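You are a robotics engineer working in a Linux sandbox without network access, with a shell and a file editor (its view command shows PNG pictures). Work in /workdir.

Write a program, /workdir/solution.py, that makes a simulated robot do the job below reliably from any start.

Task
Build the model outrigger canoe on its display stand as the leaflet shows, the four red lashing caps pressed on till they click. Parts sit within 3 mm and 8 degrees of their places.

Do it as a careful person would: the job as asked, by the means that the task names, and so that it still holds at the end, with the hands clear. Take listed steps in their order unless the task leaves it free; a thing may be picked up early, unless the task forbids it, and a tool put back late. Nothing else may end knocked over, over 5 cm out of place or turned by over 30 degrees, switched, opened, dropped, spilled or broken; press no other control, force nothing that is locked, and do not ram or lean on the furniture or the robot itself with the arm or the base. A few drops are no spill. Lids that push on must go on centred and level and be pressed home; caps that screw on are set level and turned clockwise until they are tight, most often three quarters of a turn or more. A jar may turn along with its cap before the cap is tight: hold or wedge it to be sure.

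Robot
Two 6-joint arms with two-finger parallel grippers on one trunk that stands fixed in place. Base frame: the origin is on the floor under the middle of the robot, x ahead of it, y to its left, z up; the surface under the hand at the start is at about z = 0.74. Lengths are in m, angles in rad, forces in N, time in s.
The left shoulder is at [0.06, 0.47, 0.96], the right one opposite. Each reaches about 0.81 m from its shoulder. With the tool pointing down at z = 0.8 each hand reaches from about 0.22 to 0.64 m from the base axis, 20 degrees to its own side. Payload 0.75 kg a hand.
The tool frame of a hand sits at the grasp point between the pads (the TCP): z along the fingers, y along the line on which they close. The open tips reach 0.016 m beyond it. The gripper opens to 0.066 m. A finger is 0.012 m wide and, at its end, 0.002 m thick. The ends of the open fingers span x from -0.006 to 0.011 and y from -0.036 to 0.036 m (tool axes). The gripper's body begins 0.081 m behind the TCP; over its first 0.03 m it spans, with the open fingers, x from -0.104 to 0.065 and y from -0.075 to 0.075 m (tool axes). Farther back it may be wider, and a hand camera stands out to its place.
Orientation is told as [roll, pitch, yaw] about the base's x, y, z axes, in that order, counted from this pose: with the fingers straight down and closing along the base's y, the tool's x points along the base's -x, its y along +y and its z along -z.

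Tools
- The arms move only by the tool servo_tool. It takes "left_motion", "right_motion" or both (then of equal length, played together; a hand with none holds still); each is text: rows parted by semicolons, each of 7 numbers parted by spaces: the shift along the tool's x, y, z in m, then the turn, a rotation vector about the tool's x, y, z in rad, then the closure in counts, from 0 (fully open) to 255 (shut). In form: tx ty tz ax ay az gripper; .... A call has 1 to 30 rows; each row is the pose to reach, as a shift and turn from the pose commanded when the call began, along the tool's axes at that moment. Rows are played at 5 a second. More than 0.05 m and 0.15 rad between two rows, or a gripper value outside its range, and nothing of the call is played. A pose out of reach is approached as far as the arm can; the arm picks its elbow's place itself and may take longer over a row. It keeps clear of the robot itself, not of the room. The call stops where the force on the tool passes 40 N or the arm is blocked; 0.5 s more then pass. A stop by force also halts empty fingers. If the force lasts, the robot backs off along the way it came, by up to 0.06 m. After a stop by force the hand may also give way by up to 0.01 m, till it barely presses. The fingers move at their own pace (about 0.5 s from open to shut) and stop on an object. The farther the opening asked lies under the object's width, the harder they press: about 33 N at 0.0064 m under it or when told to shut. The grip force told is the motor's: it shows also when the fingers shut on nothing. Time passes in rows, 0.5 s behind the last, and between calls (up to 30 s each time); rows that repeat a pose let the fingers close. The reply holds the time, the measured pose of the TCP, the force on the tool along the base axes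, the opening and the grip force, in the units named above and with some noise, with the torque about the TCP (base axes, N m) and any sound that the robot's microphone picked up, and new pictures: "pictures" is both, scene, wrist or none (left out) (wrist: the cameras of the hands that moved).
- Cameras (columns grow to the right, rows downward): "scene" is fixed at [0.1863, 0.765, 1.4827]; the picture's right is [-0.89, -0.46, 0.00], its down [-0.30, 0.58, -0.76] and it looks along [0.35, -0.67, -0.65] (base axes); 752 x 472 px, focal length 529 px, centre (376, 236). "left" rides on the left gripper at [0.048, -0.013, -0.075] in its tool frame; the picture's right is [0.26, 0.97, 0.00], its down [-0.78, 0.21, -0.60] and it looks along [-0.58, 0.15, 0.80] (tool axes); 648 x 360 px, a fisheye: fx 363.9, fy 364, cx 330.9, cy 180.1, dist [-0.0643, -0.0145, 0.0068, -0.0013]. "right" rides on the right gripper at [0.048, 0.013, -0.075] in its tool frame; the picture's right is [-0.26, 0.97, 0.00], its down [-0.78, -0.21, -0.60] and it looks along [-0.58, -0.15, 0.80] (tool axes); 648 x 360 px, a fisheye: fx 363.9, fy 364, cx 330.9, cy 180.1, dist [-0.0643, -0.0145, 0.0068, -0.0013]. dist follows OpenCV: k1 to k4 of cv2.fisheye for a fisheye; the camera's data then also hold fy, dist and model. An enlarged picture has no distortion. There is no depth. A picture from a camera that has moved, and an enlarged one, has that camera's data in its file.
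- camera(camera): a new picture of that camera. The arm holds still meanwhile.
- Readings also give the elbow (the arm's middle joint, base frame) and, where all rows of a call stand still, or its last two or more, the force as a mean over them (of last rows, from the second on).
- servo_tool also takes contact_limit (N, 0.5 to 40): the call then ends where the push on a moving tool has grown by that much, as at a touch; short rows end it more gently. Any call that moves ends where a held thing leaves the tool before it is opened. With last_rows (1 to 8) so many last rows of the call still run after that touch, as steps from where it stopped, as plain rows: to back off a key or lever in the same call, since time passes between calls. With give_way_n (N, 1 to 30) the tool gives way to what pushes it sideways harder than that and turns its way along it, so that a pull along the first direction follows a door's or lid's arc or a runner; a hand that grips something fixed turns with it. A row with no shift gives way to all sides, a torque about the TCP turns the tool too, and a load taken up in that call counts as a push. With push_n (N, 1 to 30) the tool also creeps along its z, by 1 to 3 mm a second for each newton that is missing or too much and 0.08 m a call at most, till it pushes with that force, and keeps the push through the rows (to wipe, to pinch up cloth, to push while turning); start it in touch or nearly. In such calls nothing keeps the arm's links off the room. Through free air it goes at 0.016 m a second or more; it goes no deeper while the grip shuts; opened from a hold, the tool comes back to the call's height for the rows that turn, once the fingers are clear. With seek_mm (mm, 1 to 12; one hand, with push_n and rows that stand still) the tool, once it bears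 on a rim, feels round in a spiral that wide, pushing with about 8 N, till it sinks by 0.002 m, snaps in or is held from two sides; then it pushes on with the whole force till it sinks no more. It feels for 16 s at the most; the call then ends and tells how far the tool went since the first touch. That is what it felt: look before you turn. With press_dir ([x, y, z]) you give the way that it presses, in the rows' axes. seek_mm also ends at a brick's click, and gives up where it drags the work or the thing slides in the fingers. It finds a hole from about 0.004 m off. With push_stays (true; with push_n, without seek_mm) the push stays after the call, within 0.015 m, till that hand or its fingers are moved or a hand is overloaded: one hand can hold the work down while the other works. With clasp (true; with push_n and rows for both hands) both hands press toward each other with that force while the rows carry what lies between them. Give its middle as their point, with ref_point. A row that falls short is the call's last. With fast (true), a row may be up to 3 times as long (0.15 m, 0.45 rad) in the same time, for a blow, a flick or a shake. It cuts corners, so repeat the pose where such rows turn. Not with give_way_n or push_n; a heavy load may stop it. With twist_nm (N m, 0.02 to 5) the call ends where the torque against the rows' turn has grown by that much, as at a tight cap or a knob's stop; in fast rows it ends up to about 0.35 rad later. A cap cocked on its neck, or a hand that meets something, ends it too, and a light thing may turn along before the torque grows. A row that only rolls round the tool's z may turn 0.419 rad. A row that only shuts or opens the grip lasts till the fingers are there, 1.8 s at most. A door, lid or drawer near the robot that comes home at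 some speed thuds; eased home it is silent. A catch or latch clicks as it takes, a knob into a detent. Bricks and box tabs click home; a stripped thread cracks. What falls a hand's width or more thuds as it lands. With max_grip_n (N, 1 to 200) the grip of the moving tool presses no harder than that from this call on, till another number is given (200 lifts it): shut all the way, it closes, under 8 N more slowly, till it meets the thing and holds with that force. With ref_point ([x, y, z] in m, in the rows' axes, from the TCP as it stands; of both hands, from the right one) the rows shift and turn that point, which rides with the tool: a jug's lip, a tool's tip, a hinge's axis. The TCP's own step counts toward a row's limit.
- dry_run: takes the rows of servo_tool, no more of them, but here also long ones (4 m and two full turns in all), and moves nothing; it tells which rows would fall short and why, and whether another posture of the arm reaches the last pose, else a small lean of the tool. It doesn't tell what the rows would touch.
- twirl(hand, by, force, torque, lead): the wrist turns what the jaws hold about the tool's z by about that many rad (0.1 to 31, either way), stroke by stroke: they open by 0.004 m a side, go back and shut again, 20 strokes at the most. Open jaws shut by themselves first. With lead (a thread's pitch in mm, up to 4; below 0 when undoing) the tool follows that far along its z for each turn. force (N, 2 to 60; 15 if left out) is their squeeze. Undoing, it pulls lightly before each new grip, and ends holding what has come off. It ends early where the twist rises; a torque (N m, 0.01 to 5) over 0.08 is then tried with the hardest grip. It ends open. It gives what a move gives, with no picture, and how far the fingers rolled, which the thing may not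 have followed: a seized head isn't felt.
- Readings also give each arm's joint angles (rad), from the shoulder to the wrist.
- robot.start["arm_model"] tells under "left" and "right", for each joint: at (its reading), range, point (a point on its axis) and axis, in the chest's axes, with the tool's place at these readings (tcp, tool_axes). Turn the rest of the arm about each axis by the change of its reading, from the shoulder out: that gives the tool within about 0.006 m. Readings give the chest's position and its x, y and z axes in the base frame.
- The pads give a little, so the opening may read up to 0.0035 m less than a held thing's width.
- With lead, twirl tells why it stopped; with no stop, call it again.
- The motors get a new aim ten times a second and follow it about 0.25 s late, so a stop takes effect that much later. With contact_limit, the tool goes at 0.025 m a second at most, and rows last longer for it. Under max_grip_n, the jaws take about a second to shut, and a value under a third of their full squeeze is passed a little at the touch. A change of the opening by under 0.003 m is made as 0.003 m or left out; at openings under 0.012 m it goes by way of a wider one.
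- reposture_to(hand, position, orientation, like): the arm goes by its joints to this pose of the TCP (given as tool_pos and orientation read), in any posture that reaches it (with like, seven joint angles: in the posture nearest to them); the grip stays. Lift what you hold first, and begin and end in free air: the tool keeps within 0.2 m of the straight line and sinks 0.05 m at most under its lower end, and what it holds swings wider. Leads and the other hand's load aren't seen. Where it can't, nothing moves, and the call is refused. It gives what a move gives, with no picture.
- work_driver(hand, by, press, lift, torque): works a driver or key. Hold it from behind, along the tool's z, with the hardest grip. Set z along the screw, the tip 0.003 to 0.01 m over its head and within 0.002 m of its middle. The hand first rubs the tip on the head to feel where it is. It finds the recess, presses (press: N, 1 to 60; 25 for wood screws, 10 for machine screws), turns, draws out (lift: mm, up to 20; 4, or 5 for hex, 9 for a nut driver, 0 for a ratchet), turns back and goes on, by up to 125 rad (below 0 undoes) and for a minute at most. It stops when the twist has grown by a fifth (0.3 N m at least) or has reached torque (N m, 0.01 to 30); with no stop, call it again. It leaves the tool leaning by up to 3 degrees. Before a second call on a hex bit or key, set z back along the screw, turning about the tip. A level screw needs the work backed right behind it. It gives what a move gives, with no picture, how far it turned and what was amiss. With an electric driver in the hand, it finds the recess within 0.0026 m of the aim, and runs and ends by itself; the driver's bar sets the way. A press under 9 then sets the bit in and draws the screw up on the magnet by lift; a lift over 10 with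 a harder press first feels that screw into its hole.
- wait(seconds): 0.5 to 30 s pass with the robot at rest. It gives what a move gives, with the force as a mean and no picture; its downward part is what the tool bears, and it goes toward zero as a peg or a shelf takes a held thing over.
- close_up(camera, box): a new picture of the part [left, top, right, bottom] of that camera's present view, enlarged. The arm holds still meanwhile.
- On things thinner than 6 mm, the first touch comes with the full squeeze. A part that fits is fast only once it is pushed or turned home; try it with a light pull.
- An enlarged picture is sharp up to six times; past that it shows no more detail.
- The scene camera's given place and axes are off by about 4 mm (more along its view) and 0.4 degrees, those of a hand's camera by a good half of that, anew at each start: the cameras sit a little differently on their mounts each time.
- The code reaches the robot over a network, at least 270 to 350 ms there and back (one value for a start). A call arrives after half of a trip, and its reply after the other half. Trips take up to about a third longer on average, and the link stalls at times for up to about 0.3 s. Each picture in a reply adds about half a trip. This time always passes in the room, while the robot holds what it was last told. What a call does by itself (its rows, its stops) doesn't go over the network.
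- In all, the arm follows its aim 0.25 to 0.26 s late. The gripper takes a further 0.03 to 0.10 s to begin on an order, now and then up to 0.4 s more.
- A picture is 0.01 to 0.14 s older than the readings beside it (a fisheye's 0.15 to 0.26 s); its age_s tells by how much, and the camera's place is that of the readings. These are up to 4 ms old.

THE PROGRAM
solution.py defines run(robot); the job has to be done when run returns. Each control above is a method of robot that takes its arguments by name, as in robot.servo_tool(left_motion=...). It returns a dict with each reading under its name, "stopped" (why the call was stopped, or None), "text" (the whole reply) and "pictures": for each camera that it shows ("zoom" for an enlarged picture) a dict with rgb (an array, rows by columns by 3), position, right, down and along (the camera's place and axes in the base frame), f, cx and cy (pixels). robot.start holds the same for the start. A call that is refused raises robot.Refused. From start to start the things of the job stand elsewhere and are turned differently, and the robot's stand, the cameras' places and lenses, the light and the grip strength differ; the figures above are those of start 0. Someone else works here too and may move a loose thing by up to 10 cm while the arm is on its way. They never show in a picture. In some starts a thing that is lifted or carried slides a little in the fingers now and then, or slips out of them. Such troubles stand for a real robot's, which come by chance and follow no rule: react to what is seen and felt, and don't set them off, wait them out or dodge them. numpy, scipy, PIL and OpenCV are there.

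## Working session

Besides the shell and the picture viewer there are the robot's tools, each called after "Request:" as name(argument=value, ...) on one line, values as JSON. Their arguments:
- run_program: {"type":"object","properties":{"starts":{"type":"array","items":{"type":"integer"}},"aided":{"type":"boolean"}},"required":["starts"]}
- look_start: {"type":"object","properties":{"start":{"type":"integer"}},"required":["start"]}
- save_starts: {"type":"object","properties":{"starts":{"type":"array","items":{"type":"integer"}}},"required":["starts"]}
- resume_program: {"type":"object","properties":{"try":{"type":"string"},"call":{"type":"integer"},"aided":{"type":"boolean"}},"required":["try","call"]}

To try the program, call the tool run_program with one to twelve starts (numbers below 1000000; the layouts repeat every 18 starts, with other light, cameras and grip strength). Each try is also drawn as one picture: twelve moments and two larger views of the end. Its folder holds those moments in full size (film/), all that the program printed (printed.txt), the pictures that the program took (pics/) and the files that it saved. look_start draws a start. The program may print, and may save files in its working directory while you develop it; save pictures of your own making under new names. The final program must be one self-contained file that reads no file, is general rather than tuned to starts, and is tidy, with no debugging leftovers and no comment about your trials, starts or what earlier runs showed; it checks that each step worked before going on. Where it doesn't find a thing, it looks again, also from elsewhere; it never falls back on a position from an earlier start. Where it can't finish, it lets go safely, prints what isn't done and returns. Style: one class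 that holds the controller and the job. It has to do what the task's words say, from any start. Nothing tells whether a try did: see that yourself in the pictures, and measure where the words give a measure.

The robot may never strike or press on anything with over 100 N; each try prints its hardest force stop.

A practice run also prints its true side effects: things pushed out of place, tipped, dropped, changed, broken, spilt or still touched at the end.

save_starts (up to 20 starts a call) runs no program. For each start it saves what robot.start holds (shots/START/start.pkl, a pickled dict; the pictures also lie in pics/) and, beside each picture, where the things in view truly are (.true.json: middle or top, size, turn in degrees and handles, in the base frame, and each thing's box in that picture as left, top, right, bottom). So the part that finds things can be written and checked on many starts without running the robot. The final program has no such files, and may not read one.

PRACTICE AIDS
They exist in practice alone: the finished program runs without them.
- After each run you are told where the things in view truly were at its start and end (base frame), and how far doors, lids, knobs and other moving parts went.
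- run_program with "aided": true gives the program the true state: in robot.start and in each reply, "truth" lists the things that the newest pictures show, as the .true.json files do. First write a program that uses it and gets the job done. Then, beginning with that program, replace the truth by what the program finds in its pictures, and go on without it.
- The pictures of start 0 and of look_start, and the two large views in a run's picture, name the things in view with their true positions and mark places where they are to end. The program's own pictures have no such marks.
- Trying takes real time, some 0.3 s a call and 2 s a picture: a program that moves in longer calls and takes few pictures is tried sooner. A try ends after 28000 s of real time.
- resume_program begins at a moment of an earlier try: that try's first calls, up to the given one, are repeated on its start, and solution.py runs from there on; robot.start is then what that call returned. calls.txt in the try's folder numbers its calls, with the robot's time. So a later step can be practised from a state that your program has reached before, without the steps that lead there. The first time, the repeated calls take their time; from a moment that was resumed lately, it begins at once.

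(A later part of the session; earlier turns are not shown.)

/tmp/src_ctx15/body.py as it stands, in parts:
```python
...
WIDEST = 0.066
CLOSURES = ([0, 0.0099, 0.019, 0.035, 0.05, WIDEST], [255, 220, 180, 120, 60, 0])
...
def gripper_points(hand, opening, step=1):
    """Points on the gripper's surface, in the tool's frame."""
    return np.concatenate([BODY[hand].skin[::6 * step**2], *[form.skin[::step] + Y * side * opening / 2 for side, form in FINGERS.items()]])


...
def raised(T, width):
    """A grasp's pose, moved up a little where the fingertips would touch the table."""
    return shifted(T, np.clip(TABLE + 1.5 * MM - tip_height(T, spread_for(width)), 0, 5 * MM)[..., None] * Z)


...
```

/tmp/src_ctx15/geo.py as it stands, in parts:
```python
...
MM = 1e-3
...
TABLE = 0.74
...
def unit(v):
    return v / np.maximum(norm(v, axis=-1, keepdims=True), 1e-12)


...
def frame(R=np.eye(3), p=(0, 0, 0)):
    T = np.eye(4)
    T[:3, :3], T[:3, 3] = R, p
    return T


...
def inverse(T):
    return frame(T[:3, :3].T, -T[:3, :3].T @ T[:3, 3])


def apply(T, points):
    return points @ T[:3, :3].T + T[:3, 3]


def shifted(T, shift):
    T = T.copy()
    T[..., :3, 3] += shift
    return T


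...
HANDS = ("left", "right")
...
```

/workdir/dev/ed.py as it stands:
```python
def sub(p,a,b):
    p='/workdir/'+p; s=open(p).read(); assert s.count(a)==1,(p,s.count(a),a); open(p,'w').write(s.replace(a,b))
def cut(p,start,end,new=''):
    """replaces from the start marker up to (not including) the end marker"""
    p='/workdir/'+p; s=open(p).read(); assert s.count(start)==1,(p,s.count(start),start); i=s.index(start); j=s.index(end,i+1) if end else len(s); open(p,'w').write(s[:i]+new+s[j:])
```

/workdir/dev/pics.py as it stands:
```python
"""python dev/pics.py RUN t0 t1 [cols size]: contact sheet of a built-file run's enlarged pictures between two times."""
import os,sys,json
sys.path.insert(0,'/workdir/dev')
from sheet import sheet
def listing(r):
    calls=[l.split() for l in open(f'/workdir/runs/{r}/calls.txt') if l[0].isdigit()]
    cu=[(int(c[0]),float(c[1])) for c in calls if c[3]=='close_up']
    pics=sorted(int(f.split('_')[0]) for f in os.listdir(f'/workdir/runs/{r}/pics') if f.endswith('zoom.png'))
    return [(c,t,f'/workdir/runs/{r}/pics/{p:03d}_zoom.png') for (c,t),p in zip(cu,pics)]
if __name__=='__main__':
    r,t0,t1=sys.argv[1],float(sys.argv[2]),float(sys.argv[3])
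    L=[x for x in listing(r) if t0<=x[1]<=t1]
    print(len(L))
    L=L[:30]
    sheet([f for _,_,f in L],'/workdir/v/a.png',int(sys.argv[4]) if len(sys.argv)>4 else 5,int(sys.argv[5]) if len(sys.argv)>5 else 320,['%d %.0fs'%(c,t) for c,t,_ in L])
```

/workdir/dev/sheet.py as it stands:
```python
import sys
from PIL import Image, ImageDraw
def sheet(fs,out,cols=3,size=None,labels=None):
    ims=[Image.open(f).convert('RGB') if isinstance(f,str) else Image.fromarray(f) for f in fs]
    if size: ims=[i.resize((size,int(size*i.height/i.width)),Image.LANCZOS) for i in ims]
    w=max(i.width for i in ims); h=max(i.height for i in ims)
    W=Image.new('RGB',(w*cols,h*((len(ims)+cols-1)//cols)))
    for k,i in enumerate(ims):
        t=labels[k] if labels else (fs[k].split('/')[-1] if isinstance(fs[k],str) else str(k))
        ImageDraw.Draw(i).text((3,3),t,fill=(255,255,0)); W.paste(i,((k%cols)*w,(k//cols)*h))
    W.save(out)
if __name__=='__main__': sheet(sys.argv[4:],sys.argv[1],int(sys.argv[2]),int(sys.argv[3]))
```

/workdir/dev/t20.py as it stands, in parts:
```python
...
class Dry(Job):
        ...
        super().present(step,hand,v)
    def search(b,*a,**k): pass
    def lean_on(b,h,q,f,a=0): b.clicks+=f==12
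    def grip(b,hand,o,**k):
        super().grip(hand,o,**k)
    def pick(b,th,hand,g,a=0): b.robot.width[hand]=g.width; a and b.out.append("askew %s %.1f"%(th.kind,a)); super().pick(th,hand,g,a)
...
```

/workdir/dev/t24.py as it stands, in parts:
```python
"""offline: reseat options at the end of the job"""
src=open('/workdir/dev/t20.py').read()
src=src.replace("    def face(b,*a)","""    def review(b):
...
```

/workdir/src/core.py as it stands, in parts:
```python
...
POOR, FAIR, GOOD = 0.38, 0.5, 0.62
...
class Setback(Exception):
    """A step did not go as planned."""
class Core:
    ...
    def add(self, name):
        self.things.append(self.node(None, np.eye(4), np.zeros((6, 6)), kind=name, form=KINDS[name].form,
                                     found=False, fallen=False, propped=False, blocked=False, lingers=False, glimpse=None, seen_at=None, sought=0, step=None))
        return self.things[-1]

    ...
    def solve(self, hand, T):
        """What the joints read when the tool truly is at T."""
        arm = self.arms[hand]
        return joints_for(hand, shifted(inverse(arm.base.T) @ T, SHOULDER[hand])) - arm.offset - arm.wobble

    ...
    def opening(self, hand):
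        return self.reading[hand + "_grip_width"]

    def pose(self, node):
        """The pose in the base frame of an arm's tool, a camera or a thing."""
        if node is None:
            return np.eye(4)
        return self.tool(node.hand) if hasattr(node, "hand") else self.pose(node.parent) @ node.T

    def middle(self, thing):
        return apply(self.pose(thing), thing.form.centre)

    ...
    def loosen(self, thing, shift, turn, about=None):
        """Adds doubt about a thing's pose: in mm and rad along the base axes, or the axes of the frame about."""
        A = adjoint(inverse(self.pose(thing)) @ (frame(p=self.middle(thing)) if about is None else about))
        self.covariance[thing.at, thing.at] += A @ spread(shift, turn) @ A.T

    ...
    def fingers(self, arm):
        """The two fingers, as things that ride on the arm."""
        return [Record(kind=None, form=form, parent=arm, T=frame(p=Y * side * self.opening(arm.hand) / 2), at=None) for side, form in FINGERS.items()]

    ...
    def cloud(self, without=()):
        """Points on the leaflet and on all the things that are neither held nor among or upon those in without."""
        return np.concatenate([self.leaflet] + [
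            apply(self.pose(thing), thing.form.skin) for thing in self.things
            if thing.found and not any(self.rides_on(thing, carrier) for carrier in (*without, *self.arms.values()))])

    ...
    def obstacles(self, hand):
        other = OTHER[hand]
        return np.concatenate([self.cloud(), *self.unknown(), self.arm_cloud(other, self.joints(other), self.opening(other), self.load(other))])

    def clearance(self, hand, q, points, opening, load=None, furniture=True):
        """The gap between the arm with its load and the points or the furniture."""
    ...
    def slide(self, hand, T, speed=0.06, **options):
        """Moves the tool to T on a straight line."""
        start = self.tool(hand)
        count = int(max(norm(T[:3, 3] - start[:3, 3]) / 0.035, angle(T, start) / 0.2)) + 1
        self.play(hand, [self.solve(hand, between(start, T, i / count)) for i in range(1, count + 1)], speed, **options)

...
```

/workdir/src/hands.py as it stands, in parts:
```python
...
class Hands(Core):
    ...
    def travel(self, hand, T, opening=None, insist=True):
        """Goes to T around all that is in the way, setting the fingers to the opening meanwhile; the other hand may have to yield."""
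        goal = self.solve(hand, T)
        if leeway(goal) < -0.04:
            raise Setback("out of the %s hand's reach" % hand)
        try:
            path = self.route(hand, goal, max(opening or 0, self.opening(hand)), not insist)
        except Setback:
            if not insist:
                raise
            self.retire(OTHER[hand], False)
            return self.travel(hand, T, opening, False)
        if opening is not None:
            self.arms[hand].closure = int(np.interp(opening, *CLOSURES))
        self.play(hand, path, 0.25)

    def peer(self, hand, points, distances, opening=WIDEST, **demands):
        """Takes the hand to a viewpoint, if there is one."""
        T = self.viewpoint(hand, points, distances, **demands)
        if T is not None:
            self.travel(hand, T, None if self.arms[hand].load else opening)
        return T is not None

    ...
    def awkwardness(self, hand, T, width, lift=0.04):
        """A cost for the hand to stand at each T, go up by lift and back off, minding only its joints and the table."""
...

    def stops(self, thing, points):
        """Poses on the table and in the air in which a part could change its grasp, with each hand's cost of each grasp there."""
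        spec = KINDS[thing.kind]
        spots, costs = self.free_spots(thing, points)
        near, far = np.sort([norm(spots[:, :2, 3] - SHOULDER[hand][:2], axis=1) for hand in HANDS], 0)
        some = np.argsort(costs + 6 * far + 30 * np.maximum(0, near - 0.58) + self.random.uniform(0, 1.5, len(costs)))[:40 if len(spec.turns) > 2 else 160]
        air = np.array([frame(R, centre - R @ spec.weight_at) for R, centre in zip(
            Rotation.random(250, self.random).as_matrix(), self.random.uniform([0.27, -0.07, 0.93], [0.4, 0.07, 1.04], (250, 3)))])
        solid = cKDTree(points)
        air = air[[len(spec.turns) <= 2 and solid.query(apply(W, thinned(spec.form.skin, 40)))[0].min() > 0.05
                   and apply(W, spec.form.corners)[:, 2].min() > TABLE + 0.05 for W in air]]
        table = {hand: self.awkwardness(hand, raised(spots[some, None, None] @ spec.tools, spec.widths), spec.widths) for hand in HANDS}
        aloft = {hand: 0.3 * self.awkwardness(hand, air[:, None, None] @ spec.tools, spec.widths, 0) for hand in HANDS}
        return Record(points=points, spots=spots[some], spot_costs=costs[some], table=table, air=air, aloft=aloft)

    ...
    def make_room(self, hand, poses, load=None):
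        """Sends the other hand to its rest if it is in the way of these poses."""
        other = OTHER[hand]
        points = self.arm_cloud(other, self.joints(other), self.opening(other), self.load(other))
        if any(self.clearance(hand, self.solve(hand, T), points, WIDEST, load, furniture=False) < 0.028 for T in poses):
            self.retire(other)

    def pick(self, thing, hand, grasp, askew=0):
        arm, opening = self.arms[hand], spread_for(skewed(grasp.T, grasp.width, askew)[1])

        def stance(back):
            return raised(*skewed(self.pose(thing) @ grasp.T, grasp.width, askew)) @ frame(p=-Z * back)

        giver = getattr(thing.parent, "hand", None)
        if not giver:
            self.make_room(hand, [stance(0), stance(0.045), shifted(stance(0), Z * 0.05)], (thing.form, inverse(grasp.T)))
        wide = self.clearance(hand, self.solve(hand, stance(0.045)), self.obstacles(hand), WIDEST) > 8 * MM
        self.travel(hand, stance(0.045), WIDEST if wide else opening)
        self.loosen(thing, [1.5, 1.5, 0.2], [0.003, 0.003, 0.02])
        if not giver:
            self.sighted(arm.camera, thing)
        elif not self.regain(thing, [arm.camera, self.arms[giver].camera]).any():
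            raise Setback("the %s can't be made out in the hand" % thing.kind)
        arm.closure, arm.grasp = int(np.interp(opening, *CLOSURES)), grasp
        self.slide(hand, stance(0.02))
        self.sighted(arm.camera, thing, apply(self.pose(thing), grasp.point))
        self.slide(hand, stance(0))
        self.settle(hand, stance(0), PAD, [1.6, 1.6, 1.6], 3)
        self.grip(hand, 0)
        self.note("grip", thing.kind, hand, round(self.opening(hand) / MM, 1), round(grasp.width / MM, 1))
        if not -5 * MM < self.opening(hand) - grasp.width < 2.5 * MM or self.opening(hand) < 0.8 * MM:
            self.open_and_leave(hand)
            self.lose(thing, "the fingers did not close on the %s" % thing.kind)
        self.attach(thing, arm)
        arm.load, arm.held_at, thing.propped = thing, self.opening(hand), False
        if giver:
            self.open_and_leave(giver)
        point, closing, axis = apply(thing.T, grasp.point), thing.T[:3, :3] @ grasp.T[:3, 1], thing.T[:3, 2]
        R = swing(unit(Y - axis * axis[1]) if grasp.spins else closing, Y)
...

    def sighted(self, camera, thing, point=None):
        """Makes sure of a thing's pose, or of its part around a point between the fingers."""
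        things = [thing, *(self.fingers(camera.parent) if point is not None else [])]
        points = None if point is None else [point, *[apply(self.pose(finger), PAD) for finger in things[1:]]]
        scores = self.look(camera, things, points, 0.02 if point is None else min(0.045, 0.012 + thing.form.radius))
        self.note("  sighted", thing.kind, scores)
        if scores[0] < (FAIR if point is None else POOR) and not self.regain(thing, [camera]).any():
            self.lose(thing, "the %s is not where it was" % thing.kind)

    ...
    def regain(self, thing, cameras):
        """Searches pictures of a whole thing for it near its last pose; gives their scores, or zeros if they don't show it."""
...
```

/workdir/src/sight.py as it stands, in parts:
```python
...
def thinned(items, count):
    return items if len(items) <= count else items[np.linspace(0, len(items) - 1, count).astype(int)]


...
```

```bash
cd /workdir; grep -n "sail did not go in\|sail is not where\|sail does not\|sail can't" runs/04[1-8]_*/log.txt | cut -c1-140
```

```text
runs/041_start55/log.txt:595:[1292 2239s] SETBACK Setback('the small_sail did not go in')
runs/041_start59/log.txt:640:[1396 2436s] SETBACK Setback("the small_sail can't go in as it is held")
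runs/041_start60/log.txt:508:[1089 1874s] SETBACK Setback('the small_sail is not where it was')
runs/041_start64/log.txt:486:[993 1700s] SETBACK Setback('the large_sail does not sit right')
runs/041_start64/log.txt:748:[1443 2437s] SETBACK Setback('the small_sail is not where it was')
runs/046_start56/log.txt:530:[1202 2056s] SETBACK Setback('the small_sail does not sit right')
runs/046_start57/log.txt:520:[1143 2030s] SETBACK Setback('the large_sail does not sit right')
runs/046_start57/log.txt:536:[1175 2100s] SETBACK Setback("the small_sail can't be made out in the hand")
```

```bash
cd /workdir; for r in 046_start56 046_start57 046_start61; do echo == $r; awk '/----- 19/{p=1} p' runs/$r/log.txt | grep -v "review\|sighted" | cut -c1-150 | head -75; done
```

```text
== 046_start56
[954 1689s] ----- 19 large_sail
[954 1689s] plan 3.89 right [ 0.  0. 37.] [-0.    -0.995 -0.105] handover
[960 1704s] grip large_sail right 9.6 10.3
[966 1720s]   REGAIN large_sail [0.59 0.76] [0.57 0.76] [  0.5  -1.1   0.8  -1.8  17.7 -14.1]
[971 1728s] grip large_sail left 5.5 6.4
[975 1738s] plan 1.72 left [  0.   0. 195.] [ 0.  0. -1.] None
[979 1748s]   REGAIN large_sail [0.65 0.72] [0.58 0.71] [ -3.5  -0.1   0.5   0.6  -6.8 -18.9]
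[981 1748s]   insp [0.64 0.86] [0.59 0.7 ] rel [-4.8 -2.  30.8 -0.5  0.2 -1. ]
[985 1754s]   insp [0.59 0.84] [0.59 0.62] rel [-0.9 -1.4 17.3 -0.   0.1  0.1]
[992 1766s]   trimmed 6 [ 3.3 -1.5  0.  -0.5 -0.9 -0.1] 14.1
[995 1767s]   insp [0.59 0.75] [0.63 0.66] rel [-1.4 -2.  14.3 -0.9  3.5  0.1]
[995 1767s]   down 10.5 [-1.9 -1.8 12.  -0.9  0.7  0.1] 14.3
[997 1767s]   insp [0.43 0.54] [0.73 0.48] rel [ 2.9 -0.9 13.  -0.6 -0.5 -0.4]
[999 1767s]   REGAIN large_sail [0.69 0.74] [0.7 0.7] [-1.7 -0.1  0.1 -4.5 19.6  4.1]
[1001 1767s]   insp [0.55 0.74] [0.65 0.53] rel [-2.6 -1.8 13.4 -0.9  0.7 -0.3]
[1003 1767s]   insp [0.64 0.79] [0.62 0.56] rel [-2.3 -1.8 14.3 -1.   1.4 -0.4]
[1008 1779s]   REGAIN large_sail [0.68 0.68] [0.66 0.72] [ -0.8  -0.5   0.2  -0.3 -10.4   3.6]
[1010 1779s]   insp [0.65 0.83] [0.57 0.57] rel [ 2.   0.6 35.2  0.1 -0.7  0. ]
[1013 1787s]   insp [0.62 0.84] [0.46 0.82] rel [ 2.1  0.3 36.3  0.2 -0.8 -0.2]
[1015 1787s]   REGAIN large_sail [0.61 0.8 ] [0.4  0.72] [  0.9   0.5  -1.5  -3.3   9.1 -11.7]
[1017 1787s]   insp [0.67 0.83] [0.61 0.82] rel [ 2.2  0.2 35.1 -0.1 -0.5 -1. ]
[1021 1794s]   insp [0.58 0.8 ] [0.53 0.77] rel [-0.5 -3.  16.7 -0.3  0.1  0.1]
[1028 1806s]   trimmed 6 [-3.9 -0.3  0.  -0.1 -0.5  0. ] 8.7
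[1031 1807s]   insp [0.54 0.86] [0.61 0.81] rel [-0.9 -0.5 11.4 -0.6  0.3  0. ]
[1031 1807s]   down 10.5 [-0.3 -1.9 11.3 -0.9  0.3 -0. ] 11.4
[1034 1811s]   insp [0.64 0.8 ] [0.6  0.79] rel [-0.2  0.   8.8 -0.2 -0.  -0.2]
[1034 1811s]   down 6.5 [-0.  -0.1  7.8 -0.1  0.1 -0.1] 8.8
[1037 1814s]   insp [0.67 0.81] [0.68 0.78] rel [-0.1  0.5  5.3 -0.  -0.2 -0.1]
[1037 1814s]   down 2.5 [ 1.6  0.9  6.2  0.2 -0.2 -0.2] 5.3
[1040 1817s]   insp [0.66 0.86] [0.72 0.74] rel [-0.5 -0.4 -0.6 -0.3  2.5 -0.3]
[1040 1817s]   down -1.5 [-0.2  0.7 -2.6 -0.1 -0.  -0.1] -0.6
[1042 1817s]   insp [0.56 0.8 ] [0.7  0.25] rel [-3.2 -0.6 -1.5 -0.2  0.2  0. ]
[1045 1824s]   REGAIN large_sail [0.67 0.76] [0.59 0.7 ] [  0.7  -0.4   0.3   6.6  -3.3 -10.5]
[1047 1824s]   insp [0.65 0.75] [0.6  0.57] rel [-2.2 -0.3 -1.5 -0.1  0.1 -0.8]
[1051 1831s]   REGAIN large_sail [0.55 0.74] [0.61 0.74] [ 3.2  0.3  1.6  0.2 47.6 14.8]
[1053 1831s]   insp [0.67 0.85] [0.67 0.75] rel [-0.8 -0.3 -0.6 -0.2  3.4  0.1]
[1053 1831s] ----- 20 small_sail
[1053 1831s] plan 5.67 right [ 0.  0. 37.] [0.    0.951 0.309] handover
[1060 1852s] grip small_sail right 9.3 10.1
[1065 1866s]   REGAIN small_sail [0.69 0.76] [0.67 0.77] [  1.    1.6   0.4 -13.6  13.5  28.6]
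[1069 1873s] grip small_sail left 7.5 7.9
[1073 1882s] plan 3.43 left [  0.   0. 102.] [-0.995  0.    -0.105] handover
[1077 1893s]   REGAIN small_sail [0.58 0.49] [0.6  0.55] [ -1.2   0.    0.1 -12.1 -19.5   5.4]
[1083 1903s] grip small_sail right 5.8 6.7
[1088 1921s] plan 1.23 right [  0.   0. 137.] [-0.208  0.    -0.978] None
[1093 1935s]   REGAIN small_sail [0.55 0.77] [0.48 0.79] [ 1.4  0.3  1.1 -5.5 14.8 56.8]
[1095 1935s]   insp [0.65 0.8 ] [0.61 0.2 ] rel [-0.6 -3.7 32.2 -0.7  0.6  3.5]
[1099 1942s]   REGAIN small_sail [0.61 0.74] [0.6  0.78] [ 0.3  0.3 -0.9  3.5  2.7 11.4]
[1101 1942s]   insp [0.62 0.83] [0.61 0.06] rel [-1.5  0.7 35.3  0.1  0.3  0.3]
[1105 1948s]   REGAIN small_sail [0.58 0.75] [0.58 0.75] [ 0.5  0.3 -1.4  2.6  1.2  0.3]
[1107 1948s]   insp [0.6  0.82] [0.65 0.07] rel [ 0.5 -0.7 34.   0.3 -0.  -0.1]
[1111 1953s]   REGAIN small_sail [0.59 0.76] [0.6  0.76] [-0.4  0.4  0.3 -0.5 -2.   4. ]
[1113 1953s]   insp [0.62 0.82] [0.65 0.06] rel [ 0.4 -0.8 32.9 -0.5 -0.3  0.2]
[1117 1959s]   insp [0.62 0.84] [0.65 0.06] rel [-0.7  0.3 18.   0.1  0.1 -0.2]
[1122 1964s]   REGAIN small_sail [0.57 0.78] [0.61 0.76] [ 0.4  0.7 -0.4  5.6  5.5  4.5]
[1124 1964s]   insp [0.54 0.6 ] [0.65 0.2 ] rel [-0.9  1.5 34.4  0.3  0.4  0.4]
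[1128 1969s]   REGAIN small_sail [0.61 0.7 ] [0.6  0.73] [ -0.6   0.3   1.3  -6.3 -12.8  -9.7]
[1130 1969s]   insp [0.54 0.81] [0.68 0.08] rel [-0.2 -1.  36.  -0.2 -0.6 -0.3]
[1134 1978s]   REGAIN small_sail [0.58 0.67] [0.6 0.7] [  0.4   0.4  -2.1   7.5  21.4 329.7]
[1136 1978s]   insp [0.42 0.85] [0.58 0.21] rel [-1.2  1.5 34.1  0.4  1.3 19.2]
[1140 1989s]   REGAIN small_sail [0.59 0.55] [0.62 0.8 ] [   2.4   -0.9   -5.2    7.8   -3.9 -389.5]
[1142 1989s]   insp [0.58 0.81] [0.63 0.81] rel [  1.9  -3.9  35.4   0.2   0.  -22.3]
[1146 1996s]   REGAIN small_sail [0.56 0.75] [0.62 0.76] [  0.   -0.1  -1.3   2.2  -1.2 150.9]
[1148 1996s]   insp [0.51 0.83] [0.63 0.8 ] rel [ 0.5 -0.4 31.6 -0.1 -0.2  8.1]
[1152 2003s]   insp [0.56 0.8 ] [0.62 0.8 ] rel [-1.8  1.4 23.3  0.2  0.2 -0.2]
[1152 2003s]   trimmed 0 [ 0.4 -0.   0.   0.5 -0.7  0.2] 9.8
[1155 2005s]   insp [0.56 0.78] [0.65 0.78] rel [-0.9 -1.2 13.7 -0.6 -1.2 -0.5]
[1155 2005s]   down 10.5 [-0.1 -1.2 12.6 -0.7 -0.4 -0.3] 13.7
[1157 2005s]   insp [0.56 0.75] [0.67 0.76] rel [-0.5 -1.2 13.7 -0.8 -0.8 -1.2]
[1159 2005s]   insp [0.59 0.8 ] [0.68 0.81] rel [-0.9 -1.5 14.3 -0.7 -1.4 -1.8]
[1164 2016s]   REGAIN small_sail [0.56 0.77] [0.58 0.77] [  1.2   0.2  -1.9   6.5  10.6 -42.2]
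[1166 2016s]   insp [0.49 0.82] [0.6  0.76] rel [-0.2 -0.  35.1  0.6  0.6 -2.8]
[1169 2024s]   insp [0.57 0.82] [0.62 0.81] rel [-0.   0.1 36.9  0.6  0.8 -2.8]
[1173 2028s]   insp [0.54 0.85] [0.68 0.64] rel [-0.5  1.8 21.4  0.3  0.1  0.1]
[1175 2032s]   trimmed 2 [ 0.3  0.8  0.   0.3 -0.5 -0.3] 7.3
== 046_start57
[1084 1938s] ----- 19 large_sail
[1084 1938s] plan 3.89 right [ 0.  0. 37.] [ 0.     0.951 -0.309] handover
[1093 1957s] grip large_sail right 9.7 10.3
[1099 1974s]   REGAIN large_sail [0.31 0.7 ] [0.66 0.72] [ -0.9  -1.    1.2  17.2  87.  336. ]
[1106 1985s] grip large_sail left 5.5 6.4
[1110 1993s] plan 1.72 left [  0.   0. 195.] [ 0.  0. -1.] None
[1114 2004s]   REGAIN large_sail [0.63 0.65] [0.67 0.68] [ 2.4  1.1 -2.3  2.3 11.6 32.2]
[1116 2004s]   insp [0.6  0.83] [0.58 0.8 ] rel [-3.   1.2 31.5  0.   0.8  2.1]
[1120 2009s]   insp [0.61 0.86] [0.43 0.51] rel [ 0.3  0.7 21.8  0.  -0.3 -0. ]
[1122 2009s]   REGAIN large_sail [0.66 0.69] [0.59 0.6 ] [ -0.2  -1.2   1.5   8.8  -4.3 -11. ]
[1124 2009s]   insp [0.63 0.85] [0.58 0.51] rel [ 1.2  0.3 23.7  0.4 -0.6 -0.7]
[1126 2017s]   trimmed 2 [ 0.5  0.1  0.  -0.1 -0.8 -0. ] 14.4
[1129 2018s]   insp [0.53 0.86] [0.56 0.7 ] rel [-2.8 -0.4  6.8 -1.3 -0.9 -0. ]
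[1129 2018s]   down 10.5 [-2.2 -1.2  8.4 -1.2  0.5  0.2] 6.8
[1132 2021s]   insp [0.67 0.84] [0.74 0.56] rel [ 0.3  0.1  5.9 -0.2 -0.9  0.1]
[1132 2021s]   down 6.5 [-0.2  0.6  6.6  0.1 -0.2  0.3] 5.9
[1135 2024s]   insp [0.68 0.82] [0.69 0.7 ] rel [-0.4 -0.3 -0.5 -0.2 -0.9 -0.2]
[1135 2024s]   down 2.5 [-0.2  0.7  0.8  0.1  0.1  0. ] -0.5
[1137 2024s]   insp [0.69 0.85] [0.64 0.54] rel [-0.2 -0.2  0.3 -0.3 -0.5  0. ]
[1141 2030s]   REGAIN large_sail [0.61 0.7 ] [0.58 0.66] [ 1.4 -0.7  2.1 -5.9 72.7 -7.5]
[1143 2030s]   insp [0.51 0.83] [0.52 0.76] rel [ 0.9 -0.1  2.5 -0.5  3.9 -0.3]
[1143 2030s] SETBACK Setback('the large_sail does not sit right')
[1147 2037s]   REGAIN large_sail [0.73 0.75] [0.73 0.76] [ -0.    0.4  -2.7   4.3 -15.5  11. ]
[1149 2037s]   insp [0.69 0.76] [0.6 0.8] rel [ 0.4  0.  -0.1 -0.3  3.2  0.5]
[1149 2037s] ----- 20 small_sail
[1149 2037s] plan 5.62 right [ 0.  0. 37.] [0.    0.995 0.105] handover
[1156 2053s] grip small_sail right 9.7 10.1
[1162 2067s]   REGAIN small_sail [0.55 0.54] [0.77 0.74] [   2.1    2.1    1.3  -17.  -150.   256.5]
[1165 2073s]   REGAIN small_sail [0.36] [0.67] [  -0.8   -0.6    0.1  -16.3 -221.   288.1]
[1168 2081s] grip small_sail left 0.0 7.9
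[1170 2084s] SETBACK Setback('the fingers did not close on the small_sail')
[1170 2084s] plan 5.77 right [ 0.  0. 37.] [0.612 0.612 0.5  ] handover
[1170 2084s] ROUTE [0.771 0.436 1.622 0.892 0.776 0.245] [ 0.76   0.101  1.921  1.447  0.74  -0.309] [np.float64(0.006720322862447542), 0.03] 7 7
[1175 2100s]   REGAIN small_sail [0.22 0.43] [0.45 0.49] [-0.  -0.3  0.2 -0.7  0.4  1.1]
[1175 2100s] SETBACK Setback("the small_sail can't be made out in the hand")
[1175 2100s] plan 5.53 right [ 0.  0. 37.] [0.612 0.612 0.5  ] handover
[1180 2118s]   REGAIN small_sail [0.52 0.34] [0.71 0.44] [  -2.8   -1.3    0.5  -55.7 -376.5  118. ]
[1187 2132s] grip small_sail left 8.2 8.9
[1191 2143s] plan 3.72 left [ 0.  0. 72.] [ 0.866  0.    -0.5  ] handover
[1196 2160s]   REGAIN small_sail [0.27 0.56] [0.31 0.82] [  -0.2   -1.1   -3.7    5.2   27.6 -156.8]
[1199 2164s]   REGAIN small_sail [0.2] [0.69] [ -1.8  -0.8   1.7 -28.3 -91.1 565.1]
[1201 2170s] grip small_sail right 6.1 6.7
[1206 2193s] plan 1.23 right [  0.   0. 137.] [-0.208  0.    -0.978] None
[1210 2204s]   REGAIN small_sail [0.57 0.84] [0.58 0.84] [ 0.9  0.3 -1.7  3.   6.4 -4. ]
[1212 2204s]   insp [0.61 0.83] [0.63 0.62] rel [-0.6 -2.8 28.1 -0.3  0.2  0. ]
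[1216 2209s]   insp [0.56 0.77] [0.26 0.43] rel [-0.6 -0.6 16.7 -0.2 -0.   0. ]
[1218 2209s]   REGAIN small_sail [0.58 0.73] [0.57 0.69] [ 1.8 -0.3 -2.2  0.3 -1.7  4.5]
[1220 2209s]   insp [0.59 0.84] [0.59 0.72] rel [ 1.5  0.3 14.3  0.1 -0.   0.1]
[1223 2219s]   trimmed 2 [-0.6  0.   0.   0.4 -0.2 -0.5] 8.5
[1226 2220s]   insp [0.6  0.75] [0.53 0.76] rel [-0.5 -2.3 12.3  0.1 -0.6  0.6]
[1226 2220s]   down 10.5 [ 0.9 -1.2 11.6 -0.5 -0.5  0.5] 12.3
[1229 2223s]   insp [0.62 0.77] [0.48 0.76] rel [-2.7 -0.9 12.8  0.7 -0.1  0. ]
[1229 2223s]   down 6.5 [-1.7  0.3 11.4  0.1  0.3 -0. ] 12.8
[1231 2223s]   insp [0.63 0.74] [0.49 0.63] rel [-1.  -0.7 12.7  0.1 -0.5  1.8]
[1233 2223s]   REGAIN small_sail [0.59 0.77] [0.53 0.75] [  0.4   0.3   1.4  -0.7   5.7 -27.4]
[1235 2223s]   insp [0.6  0.74] [0.55 0.73] rel [-1.7 -0.8 13.9  0.1 -0.2  0.3]
[1237 2223s]   insp [0.64 0.81] [0.58 0.77] rel [-2.3 -0.8 14.6  0.7 -0.6  0.4]
[1242 2235s]   REGAIN small_sail [0.6  0.81] [0.6  0.81] [-0.3  0.2 -0.1  4.6  3.7  3.2]
[1244 2235s]   insp [0.61 0.83] [0.61 0.79] rel [ 0.3 -1.8 33.2 -0.2  0.2  0.1]
[1247 2240s]   insp [0.62 0.84] [0.63 0.72] rel [ 0.3 -1.6 33.3 -0.1  0.3  0.1]
[1251 2244s]   insp [0.59 0.82] [0.57 0.69] rel [-0.5 -0.7 17.4  0.1 -0.  -0. ]
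[1253 2248s]   trimmed 2 [-0.6 -0.3  0.   0.2 -0.2  0.1] 5.0
[1256 2250s]   insp [0.38 0.8 ] [0.64 0.66] rel [-0.2 -1.6  8.2 -0.4  0.7 -0.1]
[1256 2250s]   down 10.5 [ 1.6 -1.6  8.2 -0.7 -0.5 -0.1] 8.2
[1259 2253s]   insp [0.6  0.84] [0.7  0.69] rel [-0.2  0.2  8.9  0.4  0.3  0.4]
[1259 2253s]   down 6.5 [-0.4 -0.2  8.4  0.   0.   0.3] 8.9
[1262 2256s]   insp [0.65 0.81] [0.67 0.68] rel [ 0.  -0.1  1.5  0.2  0.1  0.1]
[1262 2256s]   down 2.5 [ 0.2 -0.6  1.6 -0.3 -0.3 -0. ] 1.5
[1265 2259s]   insp [0.63 0.8 ] [0.69 0.64] rel [-0.3  0.3  0.1  0.1  0.5  0. ]
[1265 2259s]   down -1.5 [-0.5  0.3 -0.6 -0.1  0.2 -0.1] 0.1
[1267 2259s]   insp [0.54 0.83] [0.69 0.63] rel [-0.1  0.8  0.3  0.2  0.7  1. ]
[1271 2265s]   REGAIN small_sail [0.53 0.82] [0.45 0.75] [ -0.   -0.6  -0.6 -10.8  43.6  -3.6]
[1273 2265s]   insp [0.51 0.86] [0.63 0.69] rel [-0.   0.6 -0.3 -0.5  3.3  0.8]
== 046_start61
[987 1728s] ----- 19 large_sail
[987 1728s] plan 1.76 left [  0.   0. 195.] [ 0.208  0.    -0.978] None
[994 1748s] grip large_sail left 5.8 6.4
[999 1758s]   REGAIN large_sail [0.58 0.8 ] [0.59 0.79] [ 1.  -1.4 -1.7  9.8 -4.9 -0.3]
[1001 1758s]   insp [0.32 0.73] [0.57 0.78] rel [-3.3 -5.9 24.5 -1.6  0.8 -0. ]
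[1005 1767s]   REGAIN large_sail [0.58 0.68] [0.58 0.65] [ 0.3 -0.4 -0.1  0.6 -7.8  4. ]
[1007 1767s]   insp [0.3  0.76] [0.59 0.69] rel [-0.4 -0.3 34.5  0.2  0.4 -0.2]
[1011 1778s]   REGAIN large_sail [0.58 0.77] [0.58 0.78] [ 0.3 -0.4 -0.9  0.5  2.2 -1.1]
[1013 1778s]   insp [0.39 0.79] [0.55 0.8 ] rel [ 1.6  1.  35.3  0.5 -0.5  0.1]
[1017 1784s]   insp [0.4  0.83] [0.59 0.8 ] rel [-0.9 -0.2 16.9 -0.   0.2  0.1]
[1019 1784s]   REGAIN large_sail [0.52 0.75] [0.53 0.76] [ -0.5  -0.2  -0.5  -0.4  -7.2 -10.6]
[1021 1784s]   insp [0.36 0.79] [0.45 0.81] rel [-1.8  0.3 16.6  0.   0.5 -0.7]
[1028 1799s]   trimmed 6 [ 0.5 -0.6  0.  -1.1 -0.4  0.4] 11.6
[1031 1800s]   insp [0.44 0.71] [0.68 0.78] rel [-1.  -0.5  8.4 -0.6  1.2 -1.1]
[1031 1800s]   down 10.5 [-1.2 -0.6  9.3 -0.5  1.4 -0.9] 8.4
[1034 1804s]   insp [0.39 0.65] [0.68 0.78] rel [-0.6  0.2  8.3  0.   0.3 -0.4]
[1034 1804s]   down 6.5 [-0.   1.   8.1  0.1  0.1 -0.2] 8.3
[1037 1807s]   insp [0.46 0.83] [0.71 0.78] rel [-0.6  0.5  5.7  0.1  0.1 -0.1]
[1037 1807s]   down 2.5 [ 0.3  1.6  5.7  0.2 -0.   0. ] 5.7
[1040 1812s]   insp [0.44 0.82] [0.73 0.76] rel [-0.4  0.2  2.9  0.1 -0.  -0.2]
[1040 1812s]   wiggle 1 [-1.2  0.2  2.7  0.   0.2 -0.1] 2.9
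[1043 1815s]   insp [0.47 0.84] [0.73 0.75] rel [-0.   0.7  2.4  0.3 -0.2 -0.3]
[1043 1815s]   down -1.1 [ 0.6  1.3  2.7  0.3 -0.2 -0.1] 2.4
[1046 1820s]   insp [0.5 0.8] [0.75 0.76] rel [-0.3  0.4  1.1  0.2  0.1 -0.1]
[1046 1820s]   wiggle 1 [-0.   0.8  1.1  0.2 -0.  -0.2] 1.1
[1048 1820s]   insp [0.51 0.8 ] [0.75 0.73] rel [-0.5  0.3  0.8  0.3 -0.3  0.4]
[1052 1826s]   REGAIN large_sail [0.57 0.83] [0.52 0.82] [  0.2  -0.4  -2.3 -10.2  65.2 -20.4]
[1054 1826s]   insp [0.39 0.64] [0.76 0.79] rel [-0.   0.1 -0.8 -0.3  3.3 -0.9]
[1054 1826s] ----- 20 small_sail
[1054 1826s] plan 3.99 left [ 0.  0. 72.] [ 0.866  0.    -0.5  ] handover
[1063 1844s] grip small_sail left 8.8 8.9
[1069 1862s]   REGAIN small_sail [0.51 0.72] [0.51 0.65] [ -0.1  -0.5  -4.3  18.5  53.4 -13. ]
[1076 1874s] grip small_sail right 6.3 6.7
[1081 1889s] plan 1.23 right [  0.   0. 137.] [-0.208  0.    -0.978] None
[1085 1899s]   REGAIN small_sail [0.44 0.76] [0.62 0.79] [ 3.8 -1.3  3.9 -0.4 47.3  5.2]
[1087 1899s]   insp [0.62 0.72] [0.56 0.81] rel [-3.8 -4.6 34.2 -0.7  2.9  0.7]
[1091 1905s]   insp [0.63 0.85] [0.6  0.77] rel [ 1.4  0.4 20.   0.  -0.3  0.2]
[1098 1917s]   trimmed 6 [ 0.3 -0.1  0.   0.8 -1.5 -0.3] 17.2
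[1101 1918s]   insp [0.35 0.81] [0.63 0.77] rel [-0.2 -1.3  8.1 -1.8 -0.3  0.8]
[1101 1918s]   down 10.5 [ 1.6 -2.7  8.3 -1.9 -0.9  0.6] 8.1
[1104 1922s]   insp [0.67 0.84] [0.62 0.76] rel [-0.1  0.2  7.1 -0.2  0.3  0.3]
[1104 1922s]   down 6.5 [ 1.  -1.3  6.4 -0.3 -0.1  0. ] 7.1
[1107 1925s]   insp [0.63 0.85] [0.62 0.74] rel [-0.   0.2  3.7 -0.4  0.1  0.5]
[1107 1925s]   down 2.5 [ 0.6 -0.6  3.5 -0.2 -0.2  0.3] 3.7
[1110 1928s]   insp [0.65 0.8 ] [0.63 0.78] rel [-0.1 -0.2  1.2 -0.2 -0.3  0.2]
[1110 1928s]   down -1.5 [-0.4 -1.6  0.7 -0.3  0.1 -0. ] 1.2
[1113 1931s]   insp [0.36 0.84] [0.67 0.74] rel [ 0.3  0.  -0.9 -0.4 -1.2  0.3]
[1113 1931s]   down -2.5 [-0.5 -0.6 -1.6 -0.1  0.1  0.2] -0.9
[1115 1931s]   insp [0.67 0.8 ] [0.7  0.72] rel [ 0.3 -0.2 -0.7 -0.5 -1.1 -0.1]
[1119 1938s]   REGAIN small_sail [0.59 0.79] [0.55 0.8 ] [-0.6  0.4  0.3 13.  63.2 20. ]
[1121 1938s]   insp [0.57 0.86] [0.7  0.75] rel [-0.1  0.4 -0.5  0.2  2.7  1. ]
```

```bash
cd /workdir; export OMP_NUM_THREADS=1 OPENBLAS_NUM_THREADS=1; export PYTHONPATH=$PYTHONPATH:/workdir/dev; cp -r src /tmp/src_049; python - <<'E'
from ed import *
sub('src/hands.py','''            raise Setback("out of the %s hand's reach" % hand)
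''','''            raise Setback("out of the %s hand's reach" % hand)
        if self.clearance(hand, goal, self.cloud(), opening or self.opening(hand), furniture=False) < -2 * MM:
            raise Setback("no room for the %s hand" % hand)
''')
cut('src/hands.py','''        air = np.array([frame(R, centre - R @ spec.weight_at)''','''        return Record(points=points, spots''','''        air = np.array([frame(R, centre - R @ spec.weight_at) for R, centre in zip(
            Rotation.random(400, self.random).as_matrix(), self.random.uniform([0.27, -0.13, 0.93], [0.42, 0.13, 1.09], (400, 3)))])
        solid = cKDTree(points)
        air = air[[len(spec.turns) <= 2 and solid.query(apply(W, thinned(spec.form.skin, 40)))[0].min() > 0.05
                   and apply(W, spec.form.corners)[:, 2].min() > TABLE + 0.05 for W in air]]
        table = {hand: self.awkwardness(hand, raised(spots[some, None, None] @ spec.tools, spec.widths), spec.widths) for hand in HANDS}
        aloft = {hand: self.exposure(hand, air[:, None, None] @ spec.tools, spec.widths, solid) for hand in HANDS}
''')
sub('src/hands.py','''    def stops(self, thing, points):
''','''    def exposure(self, hand, tools, widths, solid):
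        """A cost for the hand to stand in the air at each of these poses and back off, minding its joints and the points in a tree."""
        costs, points = 0.3 * self.awkwardness(hand, tools, widths, 0), gripper_points(hand, WIDEST)
        points = np.concatenate([points, points - Z * 0.075])
        points, free = points[np.unique((points / 0.04).round(), axis=0, return_index=True)[1]], np.isfinite(costs)
        gaps = solid.query(points @ tools[free, :3, :3].transpose(0, 2, 1) + tools[free, None, :3, 3], distance_upper_bound=0.035)[0]
        costs[free] += np.where(np.isfinite(gaps).any(1), np.inf, 0)
        return costs

    def stops(self, thing, points):
''')
cut('src/hands.py','''        giver = getattr(thing.parent, "hand", None)
        if not giver:
            self.make_room''','''        self.slide(hand, stance(0))
''','''        giver = getattr(thing.parent, "hand", None)
        sure = giver and thing.parent.grasp.spins and self.size_up(thing, hand)
        if not giver:
            self.make_room(hand, [stance(0), stance(0.045), shifted(stance(0), Z * 0.05)], (thing.form, inverse(grasp.T)))
        wide = self.clearance(hand, self.solve(hand, stance(0.045)), self.obstacles(hand), WIDEST) > 8 * MM
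        self.travel(hand, stance(0.045), WIDEST if wide else opening, not giver)
        if sure:
            self.loosen(thing, 0.3, [0.004, 0.004, 0.05], self.pose(thing))
        else:
            self.loosen(thing, [1.5, 1.5, 0.2], [0.003, 0.003, 0.02])
        if sure or not giver:
            self.sighted(arm.camera, thing, sure=sure)
        elif not self.regain(thing, [arm.camera, self.arms[giver].camera]).any():
            raise Setback("the %s can't be made out in the hand" % thing.kind)
        arm.closure, arm.grasp = int(np.interp(opening, *CLOSURES)), grasp
        self.slide(hand, stance(0.02))
        self.sighted(arm.camera, thing, apply(self.pose(thing), grasp.point), sure)
''')
sub('src/hands.py','''    def pick(self, thing, hand, grasp, askew=0):
''','''    def size_up(self, thing, hand):
        """Looks at a flat part in the other hand from its broad side; tells whether that has shown how it sits."""
        W, camera, rays = self.pose(thing), self.arms[hand].camera, []
        for _ in range(2):
            if not self.peer(hand, apply(W, thinned(thing.form.skin, 12)), np.add((0.1, 0.24), thing.form.radius),
                             across=[W[:3, 2], 0.7 * W[:3, 0], *rays], without=[thing]):
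                break
            if self.regain(thing, [camera, thing.parent.camera])[0] > GOOD:
                return True
            rays.append(0.8 * unit(self.middle(thing) - self.pose(camera)[:3, 3]))
        return False

    def pick(self, thing, hand, grasp, askew=0):
''')
sub('src/hands.py','''    def sighted(self, camera, thing, point=None):
        """Makes sure of a thing's pose, or of its part around a point between the fingers."""''','''    def sighted(self, camera, thing, point=None, sure=False):
        """Refines a thing's pose, or that of its part around a point between the fingers; unless it is sure, the picture has to bear it out."""''')
sub('src/hands.py','''        if scores[0] < (FAIR if point is None else POOR) and not self.regain''','''        if not sure and scores[0] < (FAIR if point is None else POOR) and not self.regain''')
sub('dev/t20.py','''    def search(b,*a,**k): pass
''','''    def search(b,*a,**k): pass
    def size_up(b,t,h):
        r=super().size_up(t,h); ray=b.pose(t)[:3,:3].T@unit(b.middle(t)-b.pose(b.arms[h].camera)[:3,3]); b.out.append('size %s %s %s'%(t.kind,r,np.abs(ray).round(1))); return r
''')
E
cd dev; (timeout 550 python t20.py 17,1,10 > /tmp/a.txt 2>&1 & timeout 550 python t20.py 3,9,2 > /tmp/b.txt 2>&1; wait); cat /tmp/a.txt /tmp/b.txt
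```

```text
17 91s sim 1084 [385.  59.] -90 undone 0 boom 3.26 H|park large_sail|tiki 2.19 H|size large_sail True [0.3 0.9 0.1]|prow 6.81 H|prow 3.70 H|stern 3.52 H|large_sail 3.90 H|size large_sail True [0.4 0.7 0.6]|blind small_sail
1 110s sim 1195 [445.  46.] -90 undone 0 park seat|seat 4.73 H|seat 2.53 R|boom 2.97 H|blind prow|stern 3.50 H|blind paddle|large_sail 6.55 H|size large_sail True [0.1 0.9 0.4]|large_sail 3.91 H|size large_sail True [0.4 0.8 0.4]|small_sail 5.91 H|size small_sail True [0.4 0.7 0.5]|blind small_sail
10 67s sim 1076 [385.  25.] -90 undone 0 park cap|boom 2.75 H|prow 6.13 H|prow 3.64 H|stern 3.62 H|blind paddle|small_sail 3.87 H|size small_sail True [0.2 0.8 0.6]
3 99s sim 1285 [385.  30.] -90 undone 0 park cap|park boom|seat 5.42 R|askew seat 0.3|boom 2.55 H|park small_sail|park large_sail|prow 3.34 H|size large_sail True [0.1 1.  0.2]|prow 2.40 H|size small_sail True [0.  1.  0.3]|prow 6.44 H|prow 3.59 H|stern 3.55 H|blind paddle|large_sail 3.90 H|size large_sail True [0.6 0.4 0.7]|small_sail 6.11 H|size small_sail True [0.8 0.6 0.1]|small_sail 3.34 H|size small_sail True [0.3 1.  0.1]
9 109s sim 1319 [442.  42.] -90 undone 0 park seat|park cap|seat 4.93 R|seat 7.49 R|seat 5.09 H|seat 2.62 R|boom 4.31 H|askew boom 0.7|park stern|tiki 2.27 H|prow 6.35 H|prow 3.61 H|blind paddle|large_sail 6.37 H|size large_sail True [0.2 0.9 0.5]|large_sail 3.91 H|size large_sail True [0.4 0.9 0.1]|small_sail 6.00 H|size small_sail True [0.  0.9 0.3]|blind small_sail
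2 95s sim 1219 [385.  50.] -90 undone 0 seat 2.82 R|boom 2.53 H|park small_sail|park large_sail|drum 2.77 H|size large_sail True [0.1 1.  0.1]|drum 2.37 H|size small_sail True [0.  1.  0.1]|prow 6.40 H|prow 4.02 H|stern 3.49 H|blind paddle|large_sail 3.89 H|size large_sail True [0.6 0.5 0.7]|small_sail 6.33 H|size small_sail True [0.9 0.4 0.2]|small_sail 3.48 H|size small_sail True [0.4 0.9 0.2]
```

```bash
cd /workdir; grep -n "def size_up\|def exposure\|no room for\|def tone_odds\|latitude" src/*.py | cut -c1-140
export OMP_NUM_THREADS=1 OPENBLAS_NUM_THREADS=1; export PYTHONPATH=$PYTHONPATH:/workdir/dev; cd dev; (timeout 570 python t20.py 0,4,5,6,7 > /tmp/a.txt 2>&1 & timeout 570 python t20.py 8,11,12,13,14 > /tmp/b.txt 2>&1; wait); cat /tmp/a.txt /tmp/b.txt | sed 's/size [a-z_]* True \[[0-9. ]*\]/S/g'
```

```text
src/hands.py:55:            raise Setback("no room for the %s hand" % hand)
src/hands.py:210:    def exposure(self, hand, tools, widths, solid):
src/hands.py:307:    def size_up(self, thing, hand):
src/seek.py:118:        view.latitude = 1 + 0.5 * max([thing.sought for thing in self.things if not thing.found and thing.sought < 3], defau
src/sight.py:21:                  size=np.array(rgb.shape[1::-1]), distances=None, tones=None, latitude=1)
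src/sight.py:182:def tone_odds(view, mean, wide):
src/sight.py:196:        odds = np.array([tone_odds(view, mean, np.multiply(wide, 1 if name == "table" else view.latitude)) for name, (mean,
0 90s sim 1097 [394.   6.] -90 undone 0 seat 2.59 R|boom 2.49 H|prow 6.52 H|prow 4.29 H|blind prow|stern 3.49 H|paddle 3.66 H|S|blind large_sail|small_sail 4.99 H|S
4 88s sim 1087 [385.  -2.] -90 undone 0 park cap|park boom|boom 3.03 H|prow 6.00 H|prow 3.59 H|stern 3.39 H|paddle 3.66 H|S|small_sail 3.93 H|S
5 108s sim 1256 [395.  49.] -90 undone 0 float 5.80 R|park cap|hull 4.21 R|park boom|askew boom 0.7|boom 2.57 H|park large_sail|prow 3.02 H|S|prow 7.05 H|askew prow -0.7|prow 3.72 H|stern 3.55 H|blind paddle|large_sail 4.29 H|S|small_sail 4.52 H|S
6 107s sim 1184 [385. -15.] -90 undone 0 park seat|park tiki|park small_sail|drum 2.33 H|S|prow 5.78 H|prow 3.59 H|stern 3.37 H|paddle 4.13 H|S|small_sail 9.56 R|small_sail 5.82 H|S|small_sail 3.34 H|S
7 78s sim 1094 [411.  -2.] -90 undone 0 park seat|park cap|seat 2.61 R|askew seat 0.3|boom 3.05 R|prow 5.84 H|prow 3.66 H|stern 3.48 H|paddle 4.16 H|S|small_sail 4.04 H|S
8 76s sim 1157 [397. -26.] -90 undone 0 park small_sail|park large_sail|drum 2.85 H|S|drum 2.53 H|S|prow 5.99 H|prow 3.58 H|stern 3.52 H|paddle 5.42 H|S|blind paddle|large_sail 3.97 H|S|small_sail 5.97 H|S|small_sail 3.27 H|S
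11 63s sim 1006 [385.  19.] 90 undone 0 boom 2.57 H|prow 4.18 H|blind paddle|large_sail 3.83 H|S
12 68s sim 1052 [385. -13.] -90 undone 0 park seat|prow 6.24 H|prow 3.70 H|stern 3.47 H|paddle 3.83 H|S|small_sail 3.91 H|S
13 89s sim 1095 [385. -18.] 90 undone 0 park boom|park cap|prow 4.09 H|paddle 3.82 H|S|large_sail 4.18 H|S
14 81s sim 985 [385.  19.] -90 undone 0 boom 2.86 H|prow 5.93 H|prow 3.66 H|stern 3.56 H|blind paddle|small_sail 3.99 H|S
```

```bash
cd /workdir; printf "import sys; sys.path.insert(0,'/workdir/dev')\nfrom exp6 import run\n" > solution.py
```

```text
(no output)
```

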